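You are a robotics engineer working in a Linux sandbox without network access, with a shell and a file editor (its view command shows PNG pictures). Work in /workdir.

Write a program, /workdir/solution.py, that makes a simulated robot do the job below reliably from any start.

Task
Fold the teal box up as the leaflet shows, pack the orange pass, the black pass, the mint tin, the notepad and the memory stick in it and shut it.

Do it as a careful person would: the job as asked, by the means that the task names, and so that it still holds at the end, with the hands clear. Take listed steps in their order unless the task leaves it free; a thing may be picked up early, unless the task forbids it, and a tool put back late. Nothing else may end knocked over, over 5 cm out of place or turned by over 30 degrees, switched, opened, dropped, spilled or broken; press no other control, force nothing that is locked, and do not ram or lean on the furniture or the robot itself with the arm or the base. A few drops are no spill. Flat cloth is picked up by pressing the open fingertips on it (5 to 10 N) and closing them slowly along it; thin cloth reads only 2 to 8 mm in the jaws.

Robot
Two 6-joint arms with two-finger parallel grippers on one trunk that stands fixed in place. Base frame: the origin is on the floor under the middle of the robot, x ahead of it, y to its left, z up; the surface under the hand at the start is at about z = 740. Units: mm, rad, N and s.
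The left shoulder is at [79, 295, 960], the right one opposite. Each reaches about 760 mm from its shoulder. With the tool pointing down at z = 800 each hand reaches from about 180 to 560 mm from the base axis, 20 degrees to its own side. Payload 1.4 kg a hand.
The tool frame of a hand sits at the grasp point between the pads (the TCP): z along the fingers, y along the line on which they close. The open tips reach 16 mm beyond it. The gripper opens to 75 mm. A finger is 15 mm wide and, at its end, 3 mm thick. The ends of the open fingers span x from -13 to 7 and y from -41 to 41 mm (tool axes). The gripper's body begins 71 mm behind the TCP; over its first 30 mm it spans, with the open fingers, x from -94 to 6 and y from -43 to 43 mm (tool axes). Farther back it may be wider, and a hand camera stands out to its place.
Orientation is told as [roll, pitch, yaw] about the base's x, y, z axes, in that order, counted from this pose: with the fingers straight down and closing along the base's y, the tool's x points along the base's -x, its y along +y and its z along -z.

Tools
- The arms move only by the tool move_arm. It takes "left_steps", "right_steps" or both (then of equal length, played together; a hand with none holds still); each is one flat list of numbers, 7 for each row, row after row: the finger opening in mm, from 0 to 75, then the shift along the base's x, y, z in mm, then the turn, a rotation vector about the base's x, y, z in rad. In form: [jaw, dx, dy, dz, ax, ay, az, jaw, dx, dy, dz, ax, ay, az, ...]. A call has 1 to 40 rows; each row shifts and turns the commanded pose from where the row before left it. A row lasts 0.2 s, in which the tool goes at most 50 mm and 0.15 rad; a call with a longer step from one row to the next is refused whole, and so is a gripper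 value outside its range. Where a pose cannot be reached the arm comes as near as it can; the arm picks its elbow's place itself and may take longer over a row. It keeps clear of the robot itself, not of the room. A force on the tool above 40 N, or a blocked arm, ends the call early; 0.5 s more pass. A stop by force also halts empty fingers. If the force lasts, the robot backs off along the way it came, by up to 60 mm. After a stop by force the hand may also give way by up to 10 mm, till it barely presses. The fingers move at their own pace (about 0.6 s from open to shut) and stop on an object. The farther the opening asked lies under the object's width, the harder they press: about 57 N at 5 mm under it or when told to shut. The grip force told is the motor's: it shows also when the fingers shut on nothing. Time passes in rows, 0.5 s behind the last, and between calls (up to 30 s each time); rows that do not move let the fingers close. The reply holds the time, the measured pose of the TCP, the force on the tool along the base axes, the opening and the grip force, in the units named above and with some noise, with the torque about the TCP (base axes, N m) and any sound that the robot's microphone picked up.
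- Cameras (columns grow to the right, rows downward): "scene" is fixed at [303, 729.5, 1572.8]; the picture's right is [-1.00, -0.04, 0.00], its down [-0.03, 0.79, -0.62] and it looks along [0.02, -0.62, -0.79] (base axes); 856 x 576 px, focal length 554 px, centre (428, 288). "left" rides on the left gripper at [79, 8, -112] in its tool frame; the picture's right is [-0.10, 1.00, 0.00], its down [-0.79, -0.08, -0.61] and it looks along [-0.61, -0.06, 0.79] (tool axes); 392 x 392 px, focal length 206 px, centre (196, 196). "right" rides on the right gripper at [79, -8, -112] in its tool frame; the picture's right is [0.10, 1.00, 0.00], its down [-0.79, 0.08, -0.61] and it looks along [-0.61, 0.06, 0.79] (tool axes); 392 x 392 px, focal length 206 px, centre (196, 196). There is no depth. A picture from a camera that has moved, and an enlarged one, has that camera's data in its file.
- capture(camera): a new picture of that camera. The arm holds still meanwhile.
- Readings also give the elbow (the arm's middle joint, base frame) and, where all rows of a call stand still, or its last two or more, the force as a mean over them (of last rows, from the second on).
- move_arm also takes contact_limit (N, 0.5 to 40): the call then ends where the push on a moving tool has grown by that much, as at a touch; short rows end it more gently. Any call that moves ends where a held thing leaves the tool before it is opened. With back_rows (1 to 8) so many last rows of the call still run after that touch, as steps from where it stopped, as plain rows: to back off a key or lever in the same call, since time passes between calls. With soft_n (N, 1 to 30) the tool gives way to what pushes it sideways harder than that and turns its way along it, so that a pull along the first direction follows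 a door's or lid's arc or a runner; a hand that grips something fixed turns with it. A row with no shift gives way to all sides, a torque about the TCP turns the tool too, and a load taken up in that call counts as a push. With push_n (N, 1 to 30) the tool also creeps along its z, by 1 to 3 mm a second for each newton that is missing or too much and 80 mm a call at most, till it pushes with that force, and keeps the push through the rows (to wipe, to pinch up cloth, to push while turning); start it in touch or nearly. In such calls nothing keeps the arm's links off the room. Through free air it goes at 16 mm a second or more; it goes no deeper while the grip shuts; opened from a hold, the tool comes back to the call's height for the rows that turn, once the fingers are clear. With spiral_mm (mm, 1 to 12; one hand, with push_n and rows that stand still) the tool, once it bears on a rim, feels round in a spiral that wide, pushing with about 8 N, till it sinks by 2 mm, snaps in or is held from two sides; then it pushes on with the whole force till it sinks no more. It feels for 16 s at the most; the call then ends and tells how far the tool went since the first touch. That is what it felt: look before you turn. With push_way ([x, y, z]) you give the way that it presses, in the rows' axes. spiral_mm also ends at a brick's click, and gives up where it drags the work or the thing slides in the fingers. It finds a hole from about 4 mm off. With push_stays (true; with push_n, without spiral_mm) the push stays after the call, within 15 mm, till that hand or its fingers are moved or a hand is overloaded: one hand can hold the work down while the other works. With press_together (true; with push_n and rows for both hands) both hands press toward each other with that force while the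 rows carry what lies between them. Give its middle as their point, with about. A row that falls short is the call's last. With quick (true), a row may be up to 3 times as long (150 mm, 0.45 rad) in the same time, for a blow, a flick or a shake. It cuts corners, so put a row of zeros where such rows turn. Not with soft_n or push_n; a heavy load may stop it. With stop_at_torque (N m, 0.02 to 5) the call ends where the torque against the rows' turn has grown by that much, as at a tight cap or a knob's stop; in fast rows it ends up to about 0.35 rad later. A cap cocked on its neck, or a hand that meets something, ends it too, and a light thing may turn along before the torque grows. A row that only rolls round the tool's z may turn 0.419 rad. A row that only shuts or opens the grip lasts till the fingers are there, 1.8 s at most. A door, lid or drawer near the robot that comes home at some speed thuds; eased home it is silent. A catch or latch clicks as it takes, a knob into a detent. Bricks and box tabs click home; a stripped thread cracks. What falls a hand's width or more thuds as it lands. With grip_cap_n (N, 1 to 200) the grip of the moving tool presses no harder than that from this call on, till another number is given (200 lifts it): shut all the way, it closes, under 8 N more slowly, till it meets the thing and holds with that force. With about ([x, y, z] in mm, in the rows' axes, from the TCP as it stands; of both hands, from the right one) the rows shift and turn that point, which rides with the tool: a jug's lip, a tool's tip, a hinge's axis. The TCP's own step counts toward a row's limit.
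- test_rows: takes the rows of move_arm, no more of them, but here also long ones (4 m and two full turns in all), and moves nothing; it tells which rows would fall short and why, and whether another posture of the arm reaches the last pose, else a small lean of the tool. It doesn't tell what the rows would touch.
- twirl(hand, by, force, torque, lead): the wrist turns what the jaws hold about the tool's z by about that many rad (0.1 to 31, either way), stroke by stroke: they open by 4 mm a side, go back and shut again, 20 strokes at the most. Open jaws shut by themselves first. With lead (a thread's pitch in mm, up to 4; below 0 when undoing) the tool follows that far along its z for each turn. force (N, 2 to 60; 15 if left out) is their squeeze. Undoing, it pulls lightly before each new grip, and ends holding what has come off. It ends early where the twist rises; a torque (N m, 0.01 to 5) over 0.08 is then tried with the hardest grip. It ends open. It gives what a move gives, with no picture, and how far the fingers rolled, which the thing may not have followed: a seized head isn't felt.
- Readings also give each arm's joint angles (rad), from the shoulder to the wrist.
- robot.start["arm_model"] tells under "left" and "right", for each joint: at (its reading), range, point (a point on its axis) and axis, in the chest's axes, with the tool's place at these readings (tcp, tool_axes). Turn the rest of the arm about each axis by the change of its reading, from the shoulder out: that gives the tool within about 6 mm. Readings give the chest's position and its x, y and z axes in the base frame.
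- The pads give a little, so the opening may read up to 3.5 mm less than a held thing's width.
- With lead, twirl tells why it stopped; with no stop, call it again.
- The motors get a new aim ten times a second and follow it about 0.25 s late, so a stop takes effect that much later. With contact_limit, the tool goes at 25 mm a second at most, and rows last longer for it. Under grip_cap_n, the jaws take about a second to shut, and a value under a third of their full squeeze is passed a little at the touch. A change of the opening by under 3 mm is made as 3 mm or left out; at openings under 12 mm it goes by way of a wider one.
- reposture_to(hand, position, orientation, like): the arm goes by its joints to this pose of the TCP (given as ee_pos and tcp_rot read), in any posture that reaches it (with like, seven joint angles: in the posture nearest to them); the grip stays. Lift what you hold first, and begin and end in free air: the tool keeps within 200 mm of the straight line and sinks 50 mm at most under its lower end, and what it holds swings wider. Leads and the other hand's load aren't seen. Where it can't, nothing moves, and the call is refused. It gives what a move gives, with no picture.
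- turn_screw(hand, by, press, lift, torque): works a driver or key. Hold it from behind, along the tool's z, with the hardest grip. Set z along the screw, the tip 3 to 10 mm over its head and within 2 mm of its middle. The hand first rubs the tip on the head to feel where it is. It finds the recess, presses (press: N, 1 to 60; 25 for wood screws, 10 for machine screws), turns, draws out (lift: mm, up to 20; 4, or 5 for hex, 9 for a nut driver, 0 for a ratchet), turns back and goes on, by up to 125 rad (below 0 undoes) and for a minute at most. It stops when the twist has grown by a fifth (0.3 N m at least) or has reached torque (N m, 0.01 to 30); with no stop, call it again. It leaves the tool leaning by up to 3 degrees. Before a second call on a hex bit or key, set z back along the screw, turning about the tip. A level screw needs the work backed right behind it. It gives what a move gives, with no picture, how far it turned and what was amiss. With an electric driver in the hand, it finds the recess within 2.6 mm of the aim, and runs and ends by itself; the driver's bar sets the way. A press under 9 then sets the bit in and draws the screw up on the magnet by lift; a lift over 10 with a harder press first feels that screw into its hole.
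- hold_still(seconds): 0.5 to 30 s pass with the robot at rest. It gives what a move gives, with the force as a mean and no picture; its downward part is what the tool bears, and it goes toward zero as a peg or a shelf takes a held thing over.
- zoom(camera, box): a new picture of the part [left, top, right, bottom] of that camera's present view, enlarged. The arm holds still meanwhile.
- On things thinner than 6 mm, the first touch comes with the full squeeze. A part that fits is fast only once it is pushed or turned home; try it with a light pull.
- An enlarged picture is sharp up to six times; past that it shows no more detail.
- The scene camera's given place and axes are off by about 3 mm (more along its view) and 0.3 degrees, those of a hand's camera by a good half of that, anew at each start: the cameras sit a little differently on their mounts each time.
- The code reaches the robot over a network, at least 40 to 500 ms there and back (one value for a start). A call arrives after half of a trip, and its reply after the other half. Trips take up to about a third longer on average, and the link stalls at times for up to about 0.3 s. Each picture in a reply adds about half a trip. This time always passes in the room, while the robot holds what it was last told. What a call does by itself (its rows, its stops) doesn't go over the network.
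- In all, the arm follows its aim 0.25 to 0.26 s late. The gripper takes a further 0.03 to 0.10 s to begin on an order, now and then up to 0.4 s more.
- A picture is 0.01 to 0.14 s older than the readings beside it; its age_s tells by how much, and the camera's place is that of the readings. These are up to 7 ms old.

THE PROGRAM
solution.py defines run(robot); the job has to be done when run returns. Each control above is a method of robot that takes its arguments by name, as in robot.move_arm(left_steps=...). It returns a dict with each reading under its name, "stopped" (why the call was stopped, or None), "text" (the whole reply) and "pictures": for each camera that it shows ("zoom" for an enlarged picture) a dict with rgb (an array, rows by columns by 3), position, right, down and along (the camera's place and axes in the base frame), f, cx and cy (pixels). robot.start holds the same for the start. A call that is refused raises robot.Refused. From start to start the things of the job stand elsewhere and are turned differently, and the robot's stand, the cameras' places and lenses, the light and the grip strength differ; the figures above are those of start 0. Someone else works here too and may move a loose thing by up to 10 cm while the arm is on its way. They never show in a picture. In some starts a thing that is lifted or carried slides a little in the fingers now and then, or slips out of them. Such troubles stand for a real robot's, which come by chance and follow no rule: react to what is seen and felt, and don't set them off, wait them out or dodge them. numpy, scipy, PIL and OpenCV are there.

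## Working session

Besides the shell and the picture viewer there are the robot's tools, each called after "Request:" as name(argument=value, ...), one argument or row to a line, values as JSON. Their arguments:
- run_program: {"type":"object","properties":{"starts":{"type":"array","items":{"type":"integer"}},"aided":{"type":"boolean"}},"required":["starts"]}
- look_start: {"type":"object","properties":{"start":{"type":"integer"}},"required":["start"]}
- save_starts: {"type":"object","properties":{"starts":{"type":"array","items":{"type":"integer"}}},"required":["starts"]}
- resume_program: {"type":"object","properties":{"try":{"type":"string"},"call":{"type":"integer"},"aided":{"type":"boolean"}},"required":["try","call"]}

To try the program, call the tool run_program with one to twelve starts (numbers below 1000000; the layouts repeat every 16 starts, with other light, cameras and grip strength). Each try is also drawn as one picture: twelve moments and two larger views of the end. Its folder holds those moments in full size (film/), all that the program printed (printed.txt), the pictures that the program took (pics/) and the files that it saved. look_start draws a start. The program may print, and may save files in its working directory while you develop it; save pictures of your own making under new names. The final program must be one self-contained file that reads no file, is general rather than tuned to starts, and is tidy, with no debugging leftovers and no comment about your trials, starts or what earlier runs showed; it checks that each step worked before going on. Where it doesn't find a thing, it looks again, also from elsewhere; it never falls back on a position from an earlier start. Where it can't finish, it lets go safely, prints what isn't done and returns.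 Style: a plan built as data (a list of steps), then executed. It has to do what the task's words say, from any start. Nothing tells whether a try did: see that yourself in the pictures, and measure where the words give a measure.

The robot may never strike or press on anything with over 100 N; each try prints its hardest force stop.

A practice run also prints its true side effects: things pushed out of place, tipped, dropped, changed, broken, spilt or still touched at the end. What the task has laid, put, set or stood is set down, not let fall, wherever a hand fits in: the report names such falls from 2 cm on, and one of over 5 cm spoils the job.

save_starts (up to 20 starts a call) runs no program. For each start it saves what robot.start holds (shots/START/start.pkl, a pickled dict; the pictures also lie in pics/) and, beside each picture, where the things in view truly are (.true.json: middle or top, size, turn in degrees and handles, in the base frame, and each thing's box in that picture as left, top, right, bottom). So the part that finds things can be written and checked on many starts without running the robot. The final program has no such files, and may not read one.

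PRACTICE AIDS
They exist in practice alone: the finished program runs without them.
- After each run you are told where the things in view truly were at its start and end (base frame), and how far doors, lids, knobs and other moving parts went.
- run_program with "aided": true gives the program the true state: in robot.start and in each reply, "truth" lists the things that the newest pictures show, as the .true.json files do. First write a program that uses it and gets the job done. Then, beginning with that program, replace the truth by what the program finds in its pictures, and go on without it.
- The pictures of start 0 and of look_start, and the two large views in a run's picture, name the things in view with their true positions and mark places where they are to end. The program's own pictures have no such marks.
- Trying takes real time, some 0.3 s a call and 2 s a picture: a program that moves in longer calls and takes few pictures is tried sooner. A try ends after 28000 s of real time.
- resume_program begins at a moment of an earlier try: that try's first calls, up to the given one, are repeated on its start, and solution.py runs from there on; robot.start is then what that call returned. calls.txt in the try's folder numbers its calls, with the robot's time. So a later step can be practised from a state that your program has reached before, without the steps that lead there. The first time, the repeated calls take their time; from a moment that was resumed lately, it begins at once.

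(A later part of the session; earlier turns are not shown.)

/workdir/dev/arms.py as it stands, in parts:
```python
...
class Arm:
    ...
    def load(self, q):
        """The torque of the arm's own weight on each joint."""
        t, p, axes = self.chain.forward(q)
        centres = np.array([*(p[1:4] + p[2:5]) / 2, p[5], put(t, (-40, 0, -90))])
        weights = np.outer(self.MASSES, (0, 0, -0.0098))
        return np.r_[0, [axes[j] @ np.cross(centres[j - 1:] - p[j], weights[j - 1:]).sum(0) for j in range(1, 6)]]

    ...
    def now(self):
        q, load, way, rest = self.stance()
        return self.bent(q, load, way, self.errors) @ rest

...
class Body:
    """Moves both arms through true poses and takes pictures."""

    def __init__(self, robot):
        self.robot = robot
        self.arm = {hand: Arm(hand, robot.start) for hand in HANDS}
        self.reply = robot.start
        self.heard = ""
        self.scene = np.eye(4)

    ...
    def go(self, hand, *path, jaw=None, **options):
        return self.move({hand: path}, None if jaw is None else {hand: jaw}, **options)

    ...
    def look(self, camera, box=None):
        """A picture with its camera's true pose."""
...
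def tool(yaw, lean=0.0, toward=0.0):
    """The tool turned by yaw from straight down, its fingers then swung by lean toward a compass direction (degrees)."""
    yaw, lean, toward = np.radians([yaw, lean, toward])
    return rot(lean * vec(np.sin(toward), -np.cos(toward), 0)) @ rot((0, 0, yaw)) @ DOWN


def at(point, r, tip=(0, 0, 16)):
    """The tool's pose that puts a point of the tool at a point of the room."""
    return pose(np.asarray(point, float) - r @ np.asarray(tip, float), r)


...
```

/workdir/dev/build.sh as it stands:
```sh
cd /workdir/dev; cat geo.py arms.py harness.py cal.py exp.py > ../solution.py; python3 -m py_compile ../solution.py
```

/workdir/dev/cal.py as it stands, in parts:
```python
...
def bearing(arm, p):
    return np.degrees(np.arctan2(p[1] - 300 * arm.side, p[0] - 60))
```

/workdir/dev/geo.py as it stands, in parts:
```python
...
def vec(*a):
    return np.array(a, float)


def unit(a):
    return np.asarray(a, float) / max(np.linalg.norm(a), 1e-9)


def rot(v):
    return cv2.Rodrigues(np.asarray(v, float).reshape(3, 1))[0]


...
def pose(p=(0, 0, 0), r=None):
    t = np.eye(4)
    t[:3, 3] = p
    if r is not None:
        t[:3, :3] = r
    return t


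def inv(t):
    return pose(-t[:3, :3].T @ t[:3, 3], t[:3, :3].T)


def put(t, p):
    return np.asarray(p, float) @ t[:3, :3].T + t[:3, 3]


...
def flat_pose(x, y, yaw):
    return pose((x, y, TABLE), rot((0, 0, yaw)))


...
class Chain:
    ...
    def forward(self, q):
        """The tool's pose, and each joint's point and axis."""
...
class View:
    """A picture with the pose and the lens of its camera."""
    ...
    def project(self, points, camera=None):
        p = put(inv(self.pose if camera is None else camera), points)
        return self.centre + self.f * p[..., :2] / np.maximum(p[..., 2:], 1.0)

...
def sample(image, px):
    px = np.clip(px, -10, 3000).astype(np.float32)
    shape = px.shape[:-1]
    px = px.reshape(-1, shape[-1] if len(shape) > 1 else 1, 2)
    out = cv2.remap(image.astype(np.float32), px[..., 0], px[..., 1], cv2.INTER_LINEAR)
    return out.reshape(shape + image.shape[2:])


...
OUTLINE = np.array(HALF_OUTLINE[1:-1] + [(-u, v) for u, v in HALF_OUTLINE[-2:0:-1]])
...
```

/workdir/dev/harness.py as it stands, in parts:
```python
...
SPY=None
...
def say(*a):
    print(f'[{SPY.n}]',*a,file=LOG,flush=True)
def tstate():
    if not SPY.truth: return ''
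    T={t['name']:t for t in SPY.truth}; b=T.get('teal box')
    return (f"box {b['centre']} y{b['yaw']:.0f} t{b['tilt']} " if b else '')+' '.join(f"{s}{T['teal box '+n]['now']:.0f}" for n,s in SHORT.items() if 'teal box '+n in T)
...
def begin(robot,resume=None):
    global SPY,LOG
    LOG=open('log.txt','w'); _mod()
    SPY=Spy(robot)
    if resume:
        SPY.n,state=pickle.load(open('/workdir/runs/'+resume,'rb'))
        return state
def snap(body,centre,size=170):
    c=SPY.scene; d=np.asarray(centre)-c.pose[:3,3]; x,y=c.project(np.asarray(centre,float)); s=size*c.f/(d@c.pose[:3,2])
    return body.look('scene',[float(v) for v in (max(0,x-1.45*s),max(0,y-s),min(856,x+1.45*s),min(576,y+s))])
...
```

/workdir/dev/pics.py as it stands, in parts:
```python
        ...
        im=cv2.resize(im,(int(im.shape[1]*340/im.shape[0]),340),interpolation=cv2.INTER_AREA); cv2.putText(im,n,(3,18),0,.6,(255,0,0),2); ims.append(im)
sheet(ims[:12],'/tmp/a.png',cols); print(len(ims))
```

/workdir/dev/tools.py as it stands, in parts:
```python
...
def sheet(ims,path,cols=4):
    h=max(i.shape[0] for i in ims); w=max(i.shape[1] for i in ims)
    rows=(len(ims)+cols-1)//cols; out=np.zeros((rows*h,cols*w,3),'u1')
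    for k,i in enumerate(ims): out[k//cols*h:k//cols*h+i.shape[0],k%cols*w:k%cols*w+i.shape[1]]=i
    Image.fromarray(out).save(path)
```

Request:
resume_program(
  try="runs/007_start0",
  call=40,
  aided=true,
)

```text
start 0: the program ran to its end; ended at 100 s after 24 calls; force stops 0; side effects: welcome lid is still touched; picture: runs/012_start0/film.png
truly, at the start (base frame, mm): teal box middle [365.0, -128.0, 741.0], turned -2.0 degrees; orange pass middle [271.0, -389.0, 748.0], turned -129.0 degrees; teal box inside top [365.0, -126.0, 743.0], turned -2.0 degrees; black pass middle [449.0, -418.0, 748.0], turned 164.0 degrees; mint tin middle [298.0, 353.0, 749.0], turned -4.0 degrees; notepad middle [403.0, 476.0, 749.0], turned -64.0 degrees; memory stick middle [384.0, 349.0, 749.0], turned 103.0 degrees; teal box lid flap middle [379.0, 212.0, 741.0], turned to 0.0 degrees (shut 90.0, open 0.0); teal box lid middle [374.0, 104.0, 741.0], turned to 0.0 degrees (shut 90.0, open 0.0); teal box right lid wing middle [497.0, 102.0, 741.0], turned to 0.0 degrees (shut 90.0, open 0.0); teal box left lid wing middle [252.0, 112.0, 741.0], turned to 0.0 degrees (shut 90.0, open 0.0); teal box left side middle [232.0, -122.0, 741.0], turned to 0.0 degrees (shut 90.0, open 0.0); teal box left back ear middle [237.0, -5.0, 741.0], turned to 0.0 degrees (shut 90.0, open 0.0); teal box back wall middle [370.0, -9.0, 741.0], turned to -0.0 degrees (shut 90.0, open 0.0); teal box left front ear middle [227.0, -239.0, 741.0], turned to -0.0 degrees (shut 90.0, open 0.0); teal box right back ear middle [502.0, -16.0, 741.0], turned to 0.0 degrees (shut 90.0, open 0.0)
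truly, at the end (base frame, mm): teal box middle [365.0, -128.0, 742.0], turned -2.0 degrees; black pass middle [449.0, -418.0, 748.0], turned 164.0 degrees; mint tin middle [298.0, 353.0, 749.0], turned -4.0 degrees; notepad middle [403.0, 476.0, 749.0], turned -64.0 degrees; memory stick middle [384.0, 349.0, 749.0], turned 103.0 degrees; teal box lid flap middle [379.0, 212.0, 742.0], turned to 0.0 degrees (shut 90.0, open 0.0); teal box back wall middle [370.0, -9.0, 741.0], turned to -0.0 degrees (shut 90.0, open 0.0); teal box lid middle [374.0, 104.0, 741.0], turned to 0.0 degrees (shut 90.0, open 0.0); teal box left back ear middle [237.0, -4.0, 741.0], turned to -0.0 degrees (shut 90.0, open 0.0); teal box left lid wing middle [252.0, 112.0, 742.0], turned to 0.1 degrees (shut 90.0, open 0.0); teal box right back ear middle [502.0, -16.0, 742.0], turned to -0.0 degrees (shut 90.0, open 0.0); teal box right lid wing middle [497.0, 102.0, 742.0], turned to 0.1 degrees (shut 90.0, open 0.0); teal box left side middle [232.0, -122.0, 741.0], turned to 0.0 degrees (shut 90.0, open 0.0); teal box right side middle [498.0, -133.0, 742.0], turned to -0.0 degrees (shut 90.0, open 0.0); teal box front wall middle [360.0, -246.0, 742.0], turned to -0.0 degrees (shut 90.0, open 0.0); teal box wall top middle [358.0, -276.0, 742.0], turned to 0.0 degrees (shut 90.0, open 0.0)
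truly, parts that move: teal box lid flap turns from 90 (shut) to 0 (open) degrees: 0 at the start, 0 to 9.6 on the way, 0 at the end; teal box lid turns from 90 (shut) to 0 (open) degrees: 0 at the start, 0 to 0 on the way, 0 at the end; teal box right lid wing turns from 90 (shut) to 0 (open) degrees: 0 at the start, 0 to 0.1 on the way, 0.1 at the end; teal box left lid wing turns from 90 (shut) to 0 (open) degrees: 0 at the start, 0 to 0.1 on the way, 0.1 at the end; teal box left side turns from 90 (shut) to 0 (open) degrees: 0 at the start, 0 to 0 on the way, 0 at the end; teal box left back ear turns from 90 (shut) to 0 (open) degrees: 0 at the start, 0 to 0 on the way, -0 at the end; teal box back wall turns from 90 (shut) to 0 (open) degrees: -0 at the start, -0 to -0 on the way, -0 at the end; teal box left front ear turns from 90 (shut) to 0 (open) degrees: -0 at the start, -0 to -0 on the way, -0 at the end
```

```bash
cd /workdir/dev; cat ../runs/012_start0/log.txt
```

```text
[42] hold [  0.8 169.8   8.6] [-0.2 -1.7 20.2]
[44] down [  2.2 370.3   0.6] [0.5 1.3 3.6]
[45] in [  2.4 361.7   0.9] [-6.   9.   2.5] B-0.0 Lid0.0 Fl-0.0 box [365.0, -128.0, 742.0]
[46] 5 [  2.5 362.    4.6] [ 0.8  7.8 -5.1] [  0.   -9.4 -56.2] B-0.0 Lid0.0 Fl4.8 box [365.0, -128.0, 742.0]
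[47] 10 [  2.4 362.    8.4] [ 0.6  7.6 -4.9] [  0.1  -9.4 -56.2] B-0.0 Lid0.0 Fl9.6 box [365.0, -128.0, 742.0]
[48] 15 [ -1.  331.2  15.7] [-0.8 -0.3 -1.8] [ -0.9 -14.8 -55. ] B-0.0 Lid0.0 Fl0.0 box [365.0, -128.0, 742.0]
[49] 20 [  3.7 326.1  22.2] [ 0.7 -0.4 -2.1] [  0.  -16.  -54.7] B-0.0 Lid0.0 Fl0.0 box [365.0, -128.0, 742.0]
[50] 30 [  3.8 323.1  29. ] [-0.1  1.  -2.2] [ -0.  -15.9 -54.7] B-0.0 Lid0.0 Fl0.0 box [365.0, -128.0, 742.0]
[51] 40 [  3.7 318.6  35.8] [ 0.   0.9 -1.5] [ -0.  -16.  -54.7] B-0.0 Lid0.0 Fl0.0 box [365.0, -128.0, 742.0]
[53] 45 [  1.3 338.1  28.8] [-2.9  0.6  0.9] B-0.0 Lid0.0 Fl0.0 box [365.0, -128.0, 742.0]
[54]   back [-0.4 -1.6  0.5] B-0.0 Lid0.0 Fl0.0 box [365.0, -128.0, 742.0]
[55] 60 [ -2.3 336.3  26.8] [ 0.4  0.6 -0.1] B-0.0 Lid0.0 Fl0.0 box [365.0, -128.0, 742.0]
[56]   back [ 0.6 -0.9  0.9] B-0.0 Lid0.0 Fl0.0 box [365.0, -128.0, 742.0]
[57] 75 [ -2.1 328.2  29.8] [-0.4  1.1 -0.4] B-0.0 Lid0.0 Fl0.0 box [365.0, -128.0, 742.0]
[58]   back [0.7 0.1 0.7] B-0.0 Lid0.0 Fl0.0 box [365.0, -128.0, 742.0]
[59] 90 [ -1.6 319.4  32.3] [-0.9  0.5 -0.7] B-0.0 Lid0.0 Fl0.0 box [365.0, -128.0, 742.0]
[60]   back [ 1.2 -0.4  1.5] B-0.0 Lid0.0 Fl0.0 box [365.0, -128.0, 742.0]
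[61] 105 [ -2.5 310.9  33.1] [-1.6  2.2 -0.5] B-0.0 Lid0.0 Fl0.0 box [365.0, -128.0, 742.0]
[62]   back [ 0.5 -0.9  1.2] B-0.0 Lid0.0 Fl0.0 box [365.0, -128.0, 742.0]
[63] B-0.0 Lid0.0 Fl0.0 box [365.0, -128.0, 742.0]
```

```bash
cd /workdir/dev; cat > exp.py <<'E'

def main(robot):
    body,frame,v=begin(robot,'007_start0/ck_cal.pkl'); SPY.scene=v; body.robot=SPY
    L,R=body.arm['left'],body.arm['right']
    P=lambda *p: put(frame,p)
    tip=lambda a,t=(0,0,16): put(inv(frame)@a.now(),t)
    ang=lambda n='lid flap': {t['name']:t for t in SPY.truth}['teal box '+n]['now']
    az=bearing(R,P(0,150,0)); r=tool(az,25,az)
    body.go('right',at(P(0,150,80),r),at(P(0,150,15),r),jaw=0)
    body.go('right',at(P(0,150,4),r),(at(P(0,150,4),r),vec(0,0,-24)),mm=6)
    say('hold',tip(R),R.force)
    for lean,N,jaw in ((10,7,26),(3,10,75),(10,14,26),(10,20,26),(3,20,75)):
        r,t=frame[:3,:3]@tool(0,lean,-90),(-2,jaw/2,16)
        W=lambda th,rad: at(P(0,317.7+rad*np.cos(np.radians(th)),1.5+rad*np.sin(np.radians(th))),r,t)
        body.go('left',at(P(0,368,40),r,t),at(P(0,368,12),r,t),jaw=jaw)
        body.go('left',at(P(0,368,-3),r,t),mm=5)
        body.go('left',(W(-4,43),vec(0,-N,0)),mm=4)
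        say('== lean',lean,'N',N,tip(L,t),L.force,tstate()[:26])
        for th in (3,6,9,12,15,18,21,25,30,35,40,45):
            body.go('left',(W(th,43.5),vec(0,-N,1.5)),mm=4); SPY.hold_still(seconds=0.5)
            say(th,tip(L,t),np.array(SPY.log[-1][3]['left_mean force']),ang(),ang('lid'))
            if th>6 and ang()<2: break
        if ang()>20: break
        body.go('left',W(45,50))
    body.look('left')
    if ang()>20:
      body.go('left',W(40,33),mm=4); say('rel',ang())
      for th in (45,60,75,90,105):
        body.go('left',*[W(a,33) for a in range(45,th+1,15)],mm=6); say(th,tip(L,t),L.force,ang())
        body.go('left',*[W(a,33) for a in range(th,44,-15)],W(25,45),mm=8); say('  back',L.force,ang())
      SPY.hold_still(seconds=10); say(ang()); body.look('left')
E
sh build.sh
```

```text
(no output)
```

Request:
resume_program(
  try="runs/007_start0",
  call=40,
  aided=true,
)

```text
start 0: the program ran to its end; ended at 115 s after 53 calls; force stops 0; side effects: welcome back is still touched; welcome lid is still touched; picture: runs/013_start0/film.png
truly, at the start (base frame, mm): teal box middle [365.0, -128.0, 741.0], turned -2.0 degrees; orange pass middle [271.0, -389.0, 748.0], turned -129.0 degrees; teal box inside top [365.0, -126.0, 743.0], turned -2.0 degrees; black pass middle [449.0, -418.0, 748.0], turned 164.0 degrees; mint tin middle [298.0, 353.0, 749.0], turned -4.0 degrees; notepad middle [403.0, 476.0, 749.0], turned -64.0 degrees; memory stick middle [384.0, 349.0, 749.0], turned 103.0 degrees; teal box lid flap middle [379.0, 212.0, 741.0], turned to 0.0 degrees (shut 90.0, open 0.0); teal box lid middle [374.0, 104.0, 741.0], turned to 0.0 degrees (shut 90.0, open 0.0); teal box right lid wing middle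 [497.0, 102.0, 741.0], turned to 0.0 degrees (shut 90.0, open 0.0); teal box left lid wing middle [252.0, 112.0, 741.0], turned to 0.0 degrees (shut 90.0, open 0.0); teal box left side middle [232.0, -122.0, 741.0], turned to 0.0 degrees (shut 90.0, open 0.0); teal box left back ear middle [237.0, -5.0, 741.0], turned to 0.0 degrees (shut 90.0, open 0.0); teal box back wall middle [370.0, -9.0, 741.0], turned to -0.0 degrees (shut 90.0, open 0.0); teal box left front ear middle [227.0, -239.0, 741.0], turned to -0.0 degrees (shut 90.0, open 0.0); teal box right back ear middle [502.0, -16.0, 741.0], turned to 0.0 degrees (shut 90.0, open 0.0)
truly, at the end (base frame, mm): teal box middle [363.0, -134.0, 742.0], turned -4.0 degrees; black pass middle [449.0, -418.0, 748.0], turned 164.0 degrees; mint tin middle [298.0, 353.0, 749.0], turned -4.0 degrees; notepad middle [403.0, 476.0, 749.0], turned -64.0 degrees; memory stick middle [384.0, 349.0, 749.0], turned 103.0 degrees; teal box back wall middle [370.0, -16.0, 741.0], turned to -0.0 degrees (shut 90.0, open 0.0); teal box lid flap middle [384.0, 205.0, 742.0], turned to 1.2 degrees (shut 90.0, open 0.0); teal box lid middle [377.0, 97.0, 742.0], turned to 0.2 degrees (shut 90.0, open 0.0); teal box left back ear middle [237.0, -8.0, 742.0], turned to 0.0 degrees (shut 90.0, open 0.0); teal box right back ear middle [503.0, -25.0, 742.0], turned to 0.0 degrees (shut 90.0, open 0.0); teal box left lid wing middle [255.0, 108.0, 742.0], turned to 0.1 degrees (shut 90.0, open 0.0); teal box right lid wing middle [500.0, 92.0, 742.0], turned to 0.1 degrees (shut 90.0, open 0.0); teal box left side middle [230.0, -126.0, 742.0], turned to 0.0 degrees (shut 90.0, open 0.0); teal box right side middle [496.0, -143.0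, 742.0], turned to -0.0 degrees (shut 90.0, open 0.0); teal box front wall middle [355.0, -252.0, 742.0], turned to 0.0 degrees (shut 90.0, open 0.0); teal box right front ear middle [488.0, -260.0, 742.0], turned to 0.0 degrees (shut 90.0, open 0.0)
truly, parts that move: teal box lid flap turns from 90 (shut) to 0 (open) degrees: 0 at the start, -0.3 to 1.2 on the way, 1.2 at the end; teal box lid turns from 90 (shut) to 0 (open) degrees: 0 at the start, 0 to 3.4 on the way, 0.2 at the end; teal box right lid wing turns from 90 (shut) to 0 (open) degrees: 0 at the start, 0 to 0.1 on the way, 0.1 at the end; teal box left lid wing turns from 90 (shut) to 0 (open) degrees: 0 at the start, 0 to 0.1 on the way, 0.1 at the end; teal box left side turns from 90 (shut) to 0 (open) degrees: 0 at the start, 0 to 0 on the way, 0 at the end; teal box left back ear turns from 90 (shut) to 0 (open) degrees: 0 at the start, 0 to 0 on the way, 0 at the end; teal box back wall turns from 90 (shut) to 0 (open) degrees: -0 at the start, -0.1 to -0 on the way, -0 at the end; teal box left front ear turns from 90 (shut) to 0 (open) degrees: -0 at the start, -0 to -0 on the way, -0 at the end
```

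```bash
cd /workdir/dev; cat ../runs/013_start0/log.txt
```

```text
[42] hold [ -0.5 147.5   6.1] [-1.7 -2.4 26.6]
[45] == lean 10 N 7 [  2.  361.6   0.4] [2.4 5.5 1. ] box [365.0, -128.0, 742.0]
[47] 3 [  1.6 361.8   4.2] [ 0.   6.3 -1.2] -0.3 1.1
[49] 6 [  1.8 361.8   6.1] [-0.2  6.  -1.2] -0.3 1.7
[51] 9 [  1.8 361.7   8.9] [ 0.7  6.  -1.4] -0.3 2.4
[55] == lean 3 N 10 [  1.3 362.    1. ] [-5.2  9.8  1.3] box [365.0, -128.0, 742.0]
[57] 3 [  0.8 361.9   4.5] [ 0.7  8.5 -0.8] 0.8 1.6
[59] 6 [  1.1 362.    6.9] [ 1.9  8.2 -0.9] 0.8 2.3
[61] 9 [  1.  361.8   9.7] [ 1.1  8.  -1.2] 0.8 3.0
[65] == lean 10 N 14 [  0.7 362.4   0.4] [ 4.  10.7 -0.1] box [365.0, -128.0, 742.0]
[67] 3 [  0.6 362.4   3.4] [ 0.5 11.9 -1.3] 0.5 1.0
[69] 6 [  0.4 362.4   6.2] [ 0.5 12.  -1.2] 0.5 1.8
[71] 9 [  0.4 362.6   8.1] [ 0.3 11.3 -0.9] 0.5 2.3
[75] == lean 10 N 20 [  2.2 359.3   0.2] [-3.  17.3  0.5] box [364.0, -131.0, 742.0]
[77] 3 [  2.5 360.    4.5] [ 0.4 15.2 -1.2] 0.1 1.5
[79] 6 [  2.6 359.6   6.7] [ 0.6 15.4 -1. ] 0.1 2.1
[81] 9 [  2.6 359.6   9.2] [ 0.2 15.7 -0.7] 0.1 2.8
[85] == lean 3 N 20 [  4.  357.5   1.4] [-7.1 17.6  2.4] box [363.0, -134.0, 742.0]
[87] 3 [  4.3 357.6   5.5] [ 0.7 15.1 -0.9] 0.8 2.0
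[89] 6 [  4.2 357.6   7.9] [ 0.5 15.  -0.8] 0.8 2.7
[91] 9 [  4.5 357.2  11.3] [ 1.4 15.4 -1. ] 0.8 3.4
```

```bash
cd /workdir/dev; sed -i 's/P(0,150,/P(0,178,/g; s/((10,7,26),(3,10,75),(10,14,26),(10,20,26),(3,20,75))/((10,7,26),(10,14,26),(10,20,26),(3,10,75),(3,18,75))/' exp.py; sh build.sh
```

```text
(no output)
```

Request:
resume_program(
  try="runs/007_start0",
  call=40,
  aided=true,
)

```text
start 0: the program ran to its end; ended at 178 s after 103 calls; force stops 0; side effects: welcome lid is still touched; picture: runs/014_start0/film.png
truly, at the start (base frame, mm): teal box middle [365.0, -128.0, 741.0], turned -2.0 degrees; orange pass middle [271.0, -389.0, 748.0], turned -129.0 degrees; teal box inside top [365.0, -126.0, 743.0], turned -2.0 degrees; black pass middle [449.0, -418.0, 748.0], turned 164.0 degrees; mint tin middle [298.0, 353.0, 749.0], turned -4.0 degrees; notepad middle [403.0, 476.0, 749.0], turned -64.0 degrees; memory stick middle [384.0, 349.0, 749.0], turned 103.0 degrees; teal box lid flap middle [379.0, 212.0, 741.0], turned to 0.0 degrees (shut 90.0, open 0.0); teal box lid middle [374.0, 104.0, 741.0], turned to 0.0 degrees (shut 90.0, open 0.0); teal box right lid wing middle [497.0, 102.0, 741.0], turned to 0.0 degrees (shut 90.0, open 0.0); teal box left lid wing middle [252.0, 112.0, 741.0], turned to 0.0 degrees (shut 90.0, open 0.0); teal box left side middle [232.0, -122.0, 741.0], turned to 0.0 degrees (shut 90.0, open 0.0); teal box left back ear middle [237.0, -5.0, 741.0], turned to 0.0 degrees (shut 90.0, open 0.0); teal box back wall middle [370.0, -9.0, 741.0], turned to -0.0 degrees (shut 90.0, open 0.0); teal box left front ear middle [227.0, -239.0, 741.0], turned to -0.0 degrees (shut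 90.0, open 0.0); teal box right back ear middle [502.0, -16.0, 741.0], turned to 0.0 degrees (shut 90.0, open 0.0)
truly, at the end (base frame, mm): teal box middle [364.0, -132.0, 742.0], turned -3.0 degrees; black pass middle [449.0, -418.0, 748.0], turned 164.0 degrees; mint tin middle [298.0, 353.0, 749.0], turned -4.0 degrees; notepad middle [403.0, 476.0, 749.0], turned -64.0 degrees; memory stick middle [384.0, 349.0, 749.0], turned 103.0 degrees; teal box back wall middle [370.0, -14.0, 741.0], turned to -0.0 degrees (shut 90.0, open 0.0); teal box lid flap middle [380.0, 206.0, 750.0], turned to 23.7 degrees (shut 90.0, open 0.0); teal box lid middle [375.0, 99.0, 741.0], turned to 0.0 degrees (shut 90.0, open 0.0); teal box left lid wing middle [253.0, 108.0, 742.0], turned to 0.1 degrees (shut 90.0, open 0.0); teal box left back ear middle [237.0, -8.0, 742.0], turned to 0.0 degrees (shut 90.0, open 0.0); teal box right lid wing middle [498.0, 97.0, 742.0], turned to 0.1 degrees (shut 90.0, open 0.0); teal box right back ear middle [503.0, -21.0, 742.0], turned to 0.0 degrees (shut 90.0, open 0.0); teal box left side middle [231.0, -126.0, 741.0], turned to 0.0 degrees (shut 90.0, open 0.0); teal box right side middle [497.0, -138.0, 742.0], turned to -0.0 degrees (shut 90.0, open 0.0); teal box front wall middle [359.0, -250.0, 742.0], turned to 0.0 degrees (shut 90.0, open 0.0); teal box right front ear middle [492.0, -256.0, 742.0], turned to 0.0 degrees (shut 90.0, open 0.0)
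truly, parts that move: teal box lid flap turns from 90 (shut) to 0 (open) degrees: 0 at the start, 0 to 53.8 on the way, 23.7 at the end; teal box lid turns from 90 (shut) to 0 (open) degrees: 0 at the start, 0 to 0.1 on the way, 0 at the end; teal box right lid wing turns from 90 (shut) to 0 (open) degrees: 0 at the start, 0 to 0.1 on the way, 0.1 at the end; teal box left lid wing turns from 90 (shut) to 0 (open) degrees: 0 at the start, 0 to 0.1 on the way, 0.1 at the end; teal box left side turns from 90 (shut) to 0 (open) degrees: 0 at the start, 0 to 0 on the way, 0 at the end; teal box left back ear turns from 90 (shut) to 0 (open) degrees: 0 at the start, 0 to 0 on the way, 0 at the end; teal box back wall turns from 90 (shut) to 0 (open) degrees: -0 at the start, -0.1 to -0 on the way, -0 at the end; teal box left front ear turns from 90 (shut) to 0 (open) degrees: -0 at the start, -0 to -0 on the way, -0 at the end
```

```bash
cd /workdir/dev; cat ../runs/014_start0/log.txt
```

```text
[42] hold [ -0.2 175.6   8.3] [-1.  -2.  26.5]
[45] == lean 10 N 7 [  2.2 361.6   0.7] [0.8 6.6 1.5] box [365.0, -128.0, 742.0]
[47] 3 [  2.1 361.8   3.3] [ 0.4  6.2 -1.9] 2.9 0.0
[49] 6 [  2.3 361.5   5. ] [-0.1  5.8 -2.4] 5.5 0.0
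[51] 9 [  2.  361.4   6.7] [ 1.   6.3 -2.6] 7.8 0.0
[53] 12 [  2.1 361.3   8.1] [ 0.6  6.2 -2.5] 9.7 0.0
[55] 15 [  1.9 361.2   9.4] [ 0.9  5.8 -2.9] 10.8 0.0
[57] 18 [  0.9 340.4  17. ] [-0.7  0.8 -1.2] -0.0 0.0
[61] == lean 10 N 14 [  1.2 362.1   0.8] [ 1.9 12.6  2.9] box [365.0, -128.0, 742.0]
[63] 3 [  1.3 362.1   2.6] [ 0.6 12.  -1.8] 2.1 0.0
[65] 6 [  1.1 362.    5.4] [ 1.1 11.7 -1.5] 5.7 0.0
[67] 9 [  1.  362.    6.2] [ 0.2 11.2 -2. ] 7.2 0.0
[69] 12 [  1.3 361.6   8.6] [ 0.4 11.7 -2.2] 9.8 0.0
[71] 15 [  1.2 361.4  10.2] [ 0.1 11.1 -2.5] 12.0 0.0
[73] 18 [ -3.3 317.9  18.6] [ 0.1  0.4 -1.7] 0.1 0.0
[77] == lean 10 N 20 [  2.3 359.3   0.3] [-4.2 15.8  0.5] box [364.0, -131.0, 742.0]
[79] 3 [  2.2 359.4   2.3] [ 0.4 15.3 -1.6] 3.0 0.1
[81] 6 [  2.  359.4   5. ] [ 0.3 15.9 -2. ] 6.8 0.0
[83] 9 [  2.6 358.9   7.7] [ 0.3 14.7 -1.9] 9.7 0.0
[85] 12 [  2.1 358.3   9.9] [ 0.3 15.4 -1.7] 12.7 0.0
[87] 15 [  2.4 358.1  11.5] [ 0.1 14.3 -2. ] 14.8 0.0
[89] 18 [  2.2 356.5  15.9] [-0.3 14.8 -0.8] 20.3 0.0
[91] 21 [ -0.8 293.1  29.9] [ 0.3 -0.5 -0.9] 4.6 0.0
[93] 25 [  0.8 288.1  32.9] [-0.2 -0.4 -0.8] 4.6 0.0
[95] 30 [  3.7 285.6  37.9] [ 0.4  0.2 -0.8] 4.6 0.0
[97] 35 [  3.9 284.7  40.2] [-0.3  0.2 -0.9] 4.6 0.0
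[99] 40 [  4.1 282.1  42.9] [-0.4  0.3 -0.9] 4.6 0.0
[101] 45 [  4.9 280.1  46.9] [ 0.   0.4 -0.6] 4.6 0.0
[105] == lean 3 N 10 [  0.7 357.7   1.3] [-3.   9.7  0.4] box [364.0, -132.0, 742.0]
[107] 3 [  0.8 358.    3.4] [-0.2  7.  -1.6] 8.2 0.0
[109] 6 [  0.5 357.6   6.3] [ 0.7  7.3 -1.2] 12.0 0.0
[111] 9 [  0.6 357.4   7.5] [-0.   7.2 -2. ] 13.7 0.0
[113] 12 [  0.6 356.7   9.9] [ 0.1  7.2 -1.6] 16.8 0.0
[115] 15 [  0.6 356.   12. ] [ 0.1  7.4 -2.3] 19.1 0.0
[117] 18 [  0.5 355.7  12.9] [-0.1  7.1 -2.8] 20.7 0.0
[119] 21 [  0.5 355.3  15. ] [-0.6  7.7 -2.5] 23.5 0.0
[121] 25 [  0.5 353.3  18.6] [ 1.2  6.8 -2.4] 28.5 0.0
[123] 30 [  0.6 351.5  22.2] [ 0.1  7.6 -1.5] 33.6 0.0
[125] 35 [  0.3 349.   26. ] [-0.   7.2 -0.8] 39.4 0.0
[127] 40 [  0.4 345.5  29.9] [-0.3  6.2 -0.8] 46.6 0.0
[129] 45 [  0.3 341.4  33.7] [-0.3  6.1  0.2] 53.8 0.0
[131] rel 37.8
[132] 45 [  0.9 347.3  24.6] [-0.7  1.7 -0.2] 37.2
[133]   back [ 0.1 -0.7  0.7] 26.2
[134] 60 [ -1.2 338.1  28.1] [ 2.5 -0.1 -2. ] 26.1
[135]   back [ 2.3 -0.8 -0.5] 23.7
[136] 75 [ -1.1 330.7  30.9] [-0.7  0.8 -0.6] 23.7
[137]   back [ 2.2 -0.7 -0.6] 23.7
[138] 90 [ -0.9 323.8  34.1] [-1.3  1.6 -0.9] 23.7
[139]   back [-1.1 -1.1  1. ] 23.7
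[140] STOP None ['left  row 10 (row 10: the arm would meet the other arm; short by 4.0 mm and 0.0 rad)']
[140] 105 [ -0.3 323.5  34.6] [-0.9  2.4  0.1] 23.7
[141] STOP None ['left  row 1 (row 1: the arm would meet the other arm; short by 6.0 mm and 0.0 rad)']
[141]   back [-1.9  2.7 -0.4] 23.7
[142] 23.7
```

```bash
cd /workdir/dev
cat > exp.py <<'E'

def main(robot):
    body,frame,v=begin(robot,'007_start0/ck_cal.pkl'); SPY.scene=v; body.robot=SPY
    L,R=body.arm['left'],body.arm['right']
    P=lambda *p: put(frame,p)
    tip=lambda a,t=(0,0,16): put(inv(frame)@a.now(),t)
    ang=lambda n='lid flap': {t['name']:t for t in SPY.truth}['teal box '+n]['now']
    az=bearing(R,P(0,178,0)); r=tool(az,30,az)
    body.go('right',at(P(0,178,80),r),at(P(0,178,15),r),jaw=0)
    body.go('right',at(P(0,178,4),r),(at(P(0,178,4),r),vec(0,0,-24)),mm=6)
    say('hold',tip(R),R.force)
    for yaw,lean,jaw,t in ((0,10,26,(-2,13,16)),(0,3,75,(-2,37.5,16)),(20,6,50,(-2,25,16)),(-20,6,50,(-2,25,16)),(90,0,0,(4,0,16)),(90,8,0,(4,0,16)),(90,-8,0,(4,0,16)),(-90,0,0,(-8,0,16)),(-90,8,0,(-8,0,16)),(0,0,0,(-2,-3,16)),(0,-10,0,(-2,-3,16))):
        r=frame[:3,:3]@tool(yaw,lean,-90)
        W=lambda th,rad: at(P(0,317.7+rad*np.cos(np.radians(th)),1.5+rad*np.sin(np.radians(th))),r,t)
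        body.go('left',at(P(0,369,50),r,t),at(P(0,369,12),r,t),jaw=jaw)
        body.go('left',at(P(0,369,-3),r,t),mm=5)
        body.go('left',(W(-4,43),vec(0,-11,0)),mm=4)
        s=f'yaw{yaw} lean{lean} {tip(L,t)} {L.force[1]}:'
        for th,N in ((3,11),(6,11),(9,11),(9,9),(9,7.5),(9,6),(9,5),(9,4),(9,3),(9,2),(9,1)):
            body.go('left',(W(th,43.5),vec(0,-N,1.5)),mm=2)
            s+=f' {N}/{L.force[1]}:{ang()}'
            if th>5 and ang()<2: break
        say(s)
        body.go('left',W(45,50))
E
sh build.sh
```

```text
(no output)
```

Request:
resume_program(
  try="runs/007_start0",
  call=40,
  aided=true,
)

```text
start 0: the program ran to its end; ended at 189 s after 120 calls; force stops 0; side effects: welcome lid is still touched; picture: runs/015_start0/film.png
truly, at the start (base frame, mm): teal box middle [365.0, -128.0, 741.0], turned -2.0 degrees; orange pass middle [271.0, -389.0, 748.0], turned -129.0 degrees; teal box inside top [365.0, -126.0, 743.0], turned -2.0 degrees; black pass middle [449.0, -418.0, 748.0], turned 164.0 degrees; mint tin middle [298.0, 353.0, 749.0], turned -4.0 degrees; notepad middle [403.0, 476.0, 749.0], turned -64.0 degrees; memory stick middle [384.0, 349.0, 749.0], turned 103.0 degrees; teal box lid flap middle [379.0, 212.0, 741.0], turned to 0.0 degrees (shut 90.0, open 0.0); teal box lid middle [374.0, 104.0, 741.0], turned to 0.0 degrees (shut 90.0, open 0.0); teal box right lid wing middle [497.0, 102.0, 741.0], turned to 0.0 degrees (shut 90.0, open 0.0); teal box left lid wing middle [252.0, 112.0, 741.0], turned to 0.0 degrees (shut 90.0, open 0.0); teal box left side middle [232.0, -122.0, 741.0], turned to 0.0 degrees (shut 90.0, open 0.0); teal box left back ear middle [237.0, -5.0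, 741.0], turned to 0.0 degrees (shut 90.0, open 0.0); teal box back wall middle [370.0, -9.0, 741.0], turned to -0.0 degrees (shut 90.0, open 0.0); teal box left front ear middle [227.0, -239.0, 741.0], turned to -0.0 degrees (shut 90.0, open 0.0); teal box right back ear middle [502.0, -16.0, 741.0], turned to 0.0 degrees (shut 90.0, open 0.0)
truly, at the end (base frame, mm): teal box middle [365.0, -128.0, 742.0], turned -2.0 degrees; black pass middle [449.0, -418.0, 748.0], turned 164.0 degrees; mint tin middle [298.0, 353.0, 749.0], turned -4.0 degrees; notepad middle [403.0, 476.0, 749.0], turned -64.0 degrees; memory stick middle [384.0, 349.0, 749.0], turned 103.0 degrees; teal box lid flap middle [379.0, 212.0, 742.0], turned to 0.1 degrees (shut 90.0, open 0.0); teal box back wall middle [370.0, -9.0, 741.0], turned to -0.0 degrees (shut 90.0, open 0.0); teal box lid middle [375.0, 104.0, 741.0], turned to 0.0 degrees (shut 90.0, open 0.0); teal box left lid wing middle [252.0, 112.0, 742.0], turned to 0.1 degrees (shut 90.0, open 0.0); teal box left back ear middle [237.0, -4.0, 741.0], turned to -0.0 degrees (shut 90.0, open 0.0); teal box right lid wing middle [497.0, 102.0, 742.0], turned to 0.1 degrees (shut 90.0, open 0.0); teal box right back ear middle [503.0, -16.0, 742.0], turned to -0.0 degrees (shut 90.0, open 0.0); teal box left side middle [232.0, -122.0, 741.0], turned to 0.0 degrees (shut 90.0, open 0.0); teal box right side middle [498.0, -133.0, 742.0], turned to -0.0 degrees (shut 90.0, open 0.0); teal box front wall middle [360.0, -246.0, 742.0], turned to -0.0 degrees (shut 90.0, open 0.0); teal box wall top middle [359.0, -276.0, 742.0], turned to -0.0 degrees (shut 90.0, open 0.0)
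truly, parts that move: teal box lid flap turns from 90 (shut) to 0 (open) degrees: 0 at the start, 0 to 9 on the way, 0.1 at the end; teal box lid turns from 90 (shut) to 0 (open) degrees: 0 at the start, 0 to 0 on the way, 0 at the end; teal box right lid wing turns from 90 (shut) to 0 (open) degrees: 0 at the start, 0 to 0.1 on the way, 0.1 at the end; teal box left lid wing turns from 90 (shut) to 0 (open) degrees: 0 at the start, 0 to 0.1 on the way, 0.1 at the end; teal box left side turns from 90 (shut) to 0 (open) degrees: 0 at the start, 0 to 0 on the way, 0 at the end; teal box left back ear turns from 90 (shut) to 0 (open) degrees: 0 at the start, 0 to 0 on the way, -0 at the end; teal box back wall turns from 90 (shut) to 0 (open) degrees: -0 at the start, -0 to -0 on the way, -0 at the end; teal box left front ear turns from 90 (shut) to 0 (open) degrees: -0 at the start, -0 to -0 on the way, -0 at the end
```

```bash
cd /workdir/dev; cat ../runs/015_start0/log.txt
```

```text
[42] hold [ -0.6 174.6   6.1] [-1.7 -2.6 27.2]
[53] yaw0 lean10 [  3.3 361.9   0.5] 10.0: 11/8.1:2.3 11/8.7:4.9 11/10.0:7.1 9/6.6:7.7 7.5/6.8:8.0 6/5.1:8.0 5/4.3:8.0 4/2.7:0.3
[65] yaw0 lean3 [  1.  362.3   0.8] 9.2: 11/8.7:2.0 11/9.7:5.0 11/8.9:7.3 9/8.4:7.3 7.5/6.4:8.1 6/4.7:8.3 5/2.9:8.3 4/0.7:0.3
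[79] yaw20 lean6 [  2.2 364.4   0.6] 10.2: 11/8.9:3.2 11/8.4:5.3 11/10.1:7.0 9/7.7:7.0 7.5/6.1:7.1 6/4.5:7.4 5/4.2:7.4 4/1.6:7.4 3/3.4:7.3 2/0.3:0.7
[92] yaw-20 lean6 [  0.2 363.4   1.4] 10.2: 11/9.9:2.9 11/9.0:5.3 11/9.8:7.7 9/7.6:8.7 7.5/5.9:8.7 6/3.2:8.9 5/3.9:8.6 4/3.2:8.6 3/-0.3:0.2
[99] yaw90 lean0 [  0.6 364.5  -0.1] 12.5: 11/10.8:1.8 11/9.1:3.3 11/0.4:0.9
[105] yaw90 lean8 [  7.7 363.9   0.9] 12.6: 11/-0.6:0.3 11/0.3:0.3
[120] yaw90 lean-8 [  1.5 365.2   0.4] 11.6: 11/9.3:2.3 11/8.9:4.7 11/8.4:7.5 9/7.5:8.1 7.5/5.6:8.1 6/5.5:8.0 5/4.5:8.0 4/4.1:8.0 3/2.4:8.0 2/2.2:7.9 1/2.2:0.3
[127] yaw-90 lean0 [  0.6 362.4   0.9] 12.4: 11/8.3:2.4 11/8.6:5.0 11/0.2:0.8
[133] yaw-90 lean8 [  3.2 361.4   2.1] 11.6: 11/4.8:-0.0 11/0.5:-0.0
[147] yaw0 lean0 [ -0.1 362.    0.3] 8.3: 11/8.0:1.3 11/8.7:4.7 11/9.2:5.7 9/5.6:6.9 7.5/5.9:6.9 6/3.2:6.9 5/3.3:6.5 4/1.9:6.4 3/2.3:6.4 2/0.7:0.8
[159] yaw0 lean-10 [ -0.2 362.5   0.5] 12.0: 11/10.5:3.8 11/10.0:5.1 11/10.2:7.3 9/6.5:8.7 7.5/6.5:9.0 6/4.9:9.0 5/2.5:9.0 4/-0.4:0.1
```

```bash
cd /workdir/dev
cat > /tmp/lay.py <<'E'
import sys,glob; sys.path.insert(0,'/workdir/dev')
from tools import *
ims=[]
for s in range(16):
    T={}
    for f in glob.glob(f'/workdir/shots/{s}/pics/*.true.json'):
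        j=json.load(open(f)); j=j['things'] if isinstance(j,dict) else j
        for t in j: T[t['name']]=t
    st=pickle.load(open(f'/workdir/shots/{s}/start.pkl','rb')); v=View(st['pictures']['scene'])
    sc=3.6
    y,x=np.meshgrid(np.arange(700,-700,-sc),np.arange(950,50,-sc))
    im=sample(v.rgb,v.project(np.dstack([x,y,x*0+741]))); im=(255*(im/255)**.7).astype('u1').copy()
    px=lambda p:np.c_[(700-p[:,1])/sc,(950-p[:,0])/sc].astype(np.int32)
    for n,t in T.items():
        if n in('orange pass','black pass','mint tin','notepad','memory stick'):
            a,b=np.array(t['size'][:2])/2; c=put(flat_pose(*t['centre'][:2],np.radians(t['yaw'])),[(a,b,0),(-a,b,0),(-a,-b,0),(a,-b,0)])
            cv2.polylines(im,[px(c)],True,(255,0,255),1)
    cv2.polylines(im,[px(put(flat_pose(360,-50,0),np.c_[OUTLINE,0*OUTLINE[:,0]]))],True,(255,255,0),1)
    cv2.putText(im,str(s),(3,18),0,.6,(255,0,0),2); ims.append(im)
sheet(ims,'/tmp/a.png',4)
E
python3 /tmp/lay.py
```

```text
(no output)
```

View /tmp/a.png

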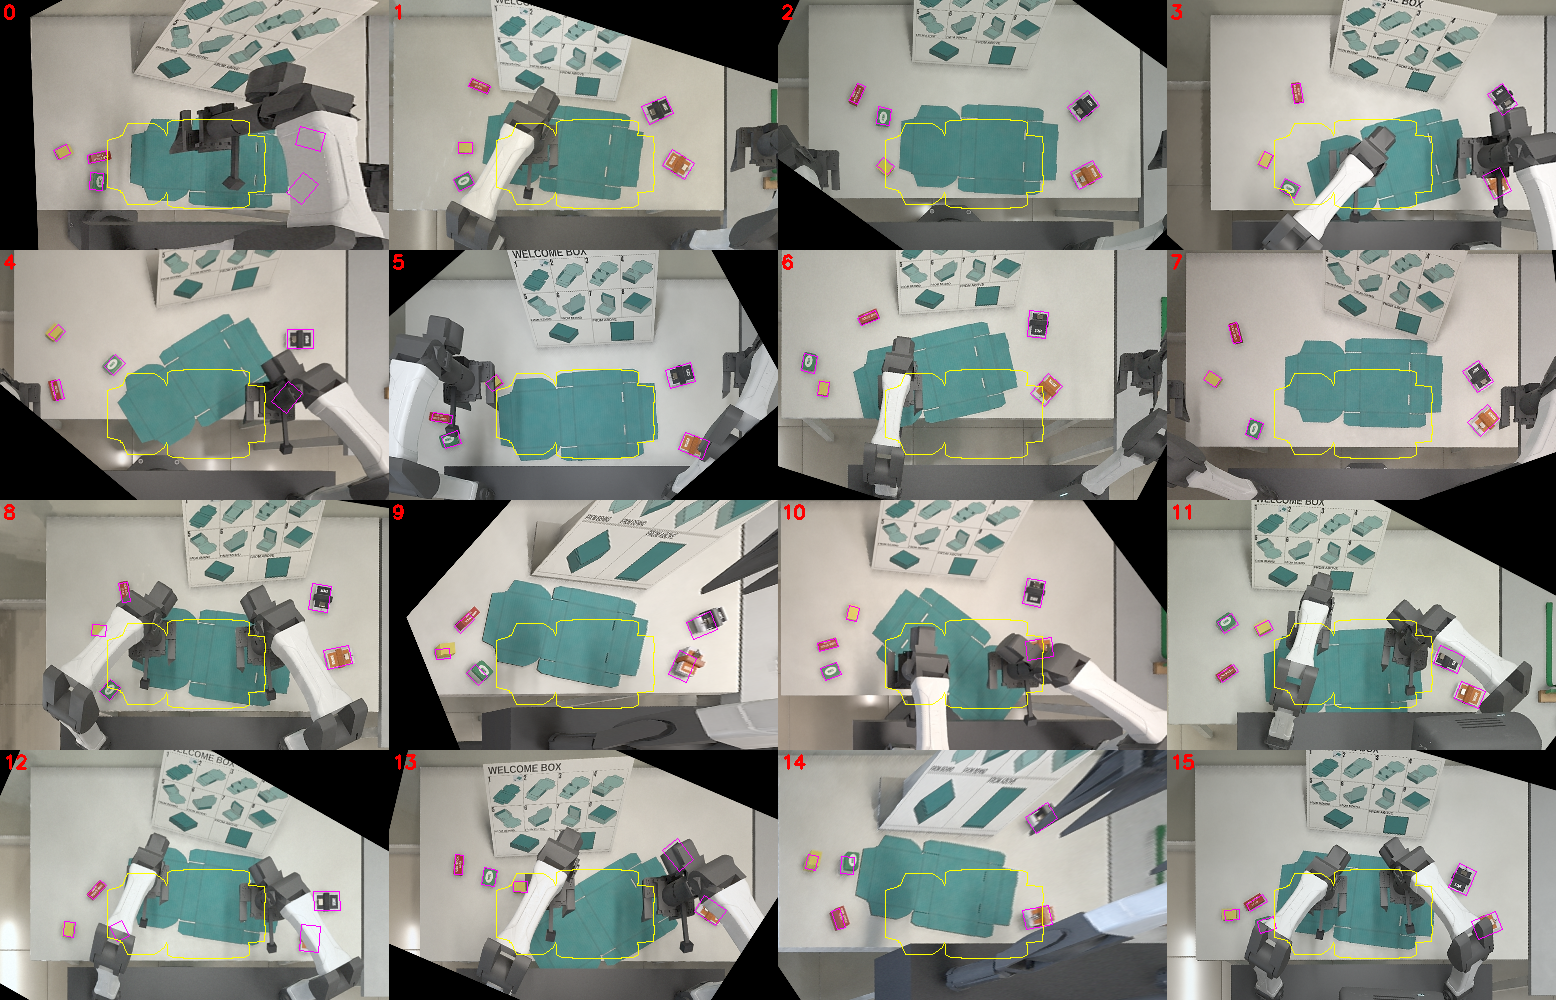

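```bash
cd /workdir/dev; cat > exp.py <<'E'

def main(robot):
    body,frame,v=begin(robot,'007_start0/ck_cal.pkl'); SPY.scene=v; body.robot=SPY
    L,R=body.arm['left'],body.arm['right']
    out=[]
    p=vec(440,400,900)
    d=unit(p-v.pose[:3,3]); z=unit(np.cross(vec(1,0,0),d)); z*=-np.sign(z[2]); w=np.cross(d,z)
    A=np.c_[np.cross(-d,z),-d,z] if False else None
    A=tool(0,np.degrees(np.arccos(-z[2])),90)
    for r,jaw in ((A,0),(A@rot((0,0,np.pi/2)),0),(A@rot((0,0,np.pi/2)),75),(A@rot((0,0,np.pi/2)),26)):
        body.go('left',pose(p,r),pose(p,r),pose(p,r),pose(p,r),jaw=jaw)
        s=snap(body,put(L.now(),(-20,0,-90)),150)
        out.append((s.rgb.astype('u1'),s.pose,s.f,s.centre,L.now(),L.q))
    pickle.dump(out,open('sil.pkl','wb'))
E
sh build.sh
```

```text
(no output)
```

Request:
resume_program(
  try="runs/007_start0",
  call=40,
  aided=true,
)

```text
start 0: the program ran to its end; ended at 62 s after 8 calls; force stops 0; side effects: none; picture: runs/016_start0/film.png
truly, at the start (base frame, mm): teal box middle [365.0, -128.0, 741.0], turned -2.0 degrees; orange pass middle [271.0, -389.0, 748.0], turned -129.0 degrees; teal box inside top [365.0, -126.0, 743.0], turned -2.0 degrees; black pass middle [449.0, -418.0, 748.0], turned 164.0 degrees; mint tin middle [298.0, 353.0, 749.0], turned -4.0 degrees; notepad middle [403.0, 476.0, 749.0], turned -64.0 degrees; memory stick middle [384.0, 349.0, 749.0], turned 103.0 degrees; teal box lid flap middle [379.0, 212.0, 741.0], turned to 0.0 degrees (shut 90.0, open 0.0); teal box lid middle [374.0, 104.0, 741.0], turned to 0.0 degrees (shut 90.0, open 0.0); teal box right lid wing middle [497.0, 102.0, 741.0], turned to 0.0 degrees (shut 90.0, open 0.0); teal box left lid wing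 middle [252.0, 112.0, 741.0], turned to 0.0 degrees (shut 90.0, open 0.0); teal box left side middle [232.0, -122.0, 741.0], turned to 0.0 degrees (shut 90.0, open 0.0); teal box left back ear middle [237.0, -5.0, 741.0], turned to 0.0 degrees (shut 90.0, open 0.0); teal box back wall middle [370.0, -9.0, 741.0], turned to -0.0 degrees (shut 90.0, open 0.0); teal box left front ear middle [227.0, -239.0, 741.0], turned to -0.0 degrees (shut 90.0, open 0.0); teal box right back ear middle [502.0, -16.0, 741.0], turned to 0.0 degrees (shut 90.0, open 0.0)
truly, at the end (base frame, mm): teal box middle [365.0, -128.0, 741.0], turned -2.0 degrees; orange pass middle [271.0, -389.0, 748.0], turned -129.0 degrees; teal box inside top [365.0, -126.0, 743.0], turned -2.0 degrees; black pass middle [449.0, -418.0, 748.0], turned 164.0 degrees; mint tin middle [298.0, 353.0, 749.0], turned -4.0 degrees; notepad middle [403.0, 476.0, 749.0], turned -64.0 degrees; memory stick middle [384.0, 349.0, 749.0], turned 103.0 degrees; teal box lid flap middle [379.0, 212.0, 741.0], turned to 0.0 degrees (shut 90.0, open 0.0); teal box inner wall middle [357.0, -305.0, 741.0], turned to -0.0 degrees (shut 90.0, open 0.0); teal box wall top middle [358.0, -276.0, 741.0], turned to -0.0 degrees (shut 90.0, open 0.0); teal box left front ear middle [227.0, -239.0, 741.0], turned to -0.0 degrees (shut 90.0, open 0.0); teal box lid middle [374.0, 104.0, 741.0], turned to 0.0 degrees (shut 90.0, open 0.0); teal box right lid wing middle [497.0, 102.0, 741.0], turned to 0.0 degrees (shut 90.0, open 0.0); teal box front wall middle [360.0, -246.0, 741.0], turned to -0.0 degrees (shut 90.0, open 0.0); green lanyard head middle [300.0, -789.0, 795.0], turned -90.0 degrees; teal box left lid wing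 middle [252.0, 112.0, 741.0], turned to 0.0 degrees (shut 90.0, open 0.0)
truly, parts that move: teal box lid flap turns from 90 (shut) to 0 (open) degrees: 0 at the start, 0 to 0 on the way, 0 at the end; teal box lid turns from 90 (shut) to 0 (open) degrees: 0 at the start, 0 to 0 on the way, 0 at the end; teal box right lid wing turns from 90 (shut) to 0 (open) degrees: 0 at the start, 0 to 0 on the way, 0 at the end; teal box left lid wing turns from 90 (shut) to 0 (open) degrees: 0 at the start, 0 to 0 on the way, 0 at the end; teal box left side turns from 90 (shut) to 0 (open) degrees: 0 at the start, 0 to 0 on the way, 0 at the end; teal box left back ear turns from 90 (shut) to 0 (open) degrees: 0 at the start, 0 to 0 on the way, 0 at the end; teal box back wall turns from 90 (shut) to 0 (open) degrees: -0 at the start, -0 to -0 on the way, -0 at the end; teal box left front ear turns from 90 (shut) to 0 (open) degrees: -0 at the start, -0 to -0 on the way, -0 at the end
```

```bash
cd /workdir/dev; cat ../runs/016_start0/log.txt; cat > /tmp/sil.py <<'E'
import sys; sys.path.insert(0,'/workdir/dev')
from tools import *
out=pickle.load(open('/workdir/runs/016_start0/sil.pkl','rb')); ims=[]
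for k,(rgb,cam,f,c,T,q) in enumerate(out):
    a,z=np.meshgrid(np.arange(-130,130,.66),np.arange(-230,40,.4)); a,z=np.meshgrid(np.arange(-130,130,.55),np.arange(-230,40,.55))
    P=np.dstack([a,0*a,z]) if k==0 else np.dstack([0*a-20,a,z])
    p=put(inv(cam)@T,P); im=sample(rgb,c+f*p[...,:2]/p[...,2:]); im=(255*(im/255)**.5).astype('u1').copy()
    for g in range(-120,130,20):
        x=int((g+130)/.55); im[::3,x]=(255,0,0) if g==0 else (255,255,0); cv2.putText(im,str(g),(x-12,12),0,.35,(255,0,0),1)
    for g in range(-220,40,20):
        y=int((g+230)/.55); im[y,::3]=(255,0,0) if g==0 else (255,255,0); cv2.putText(im,str(g),(0,y),0,.35,(255,0,0),1)
    ims.append(im)
sheet(ims[:3],'/tmp/a.png',3)
E
python3 /tmp/sil.py
```

```text
(no output)
```

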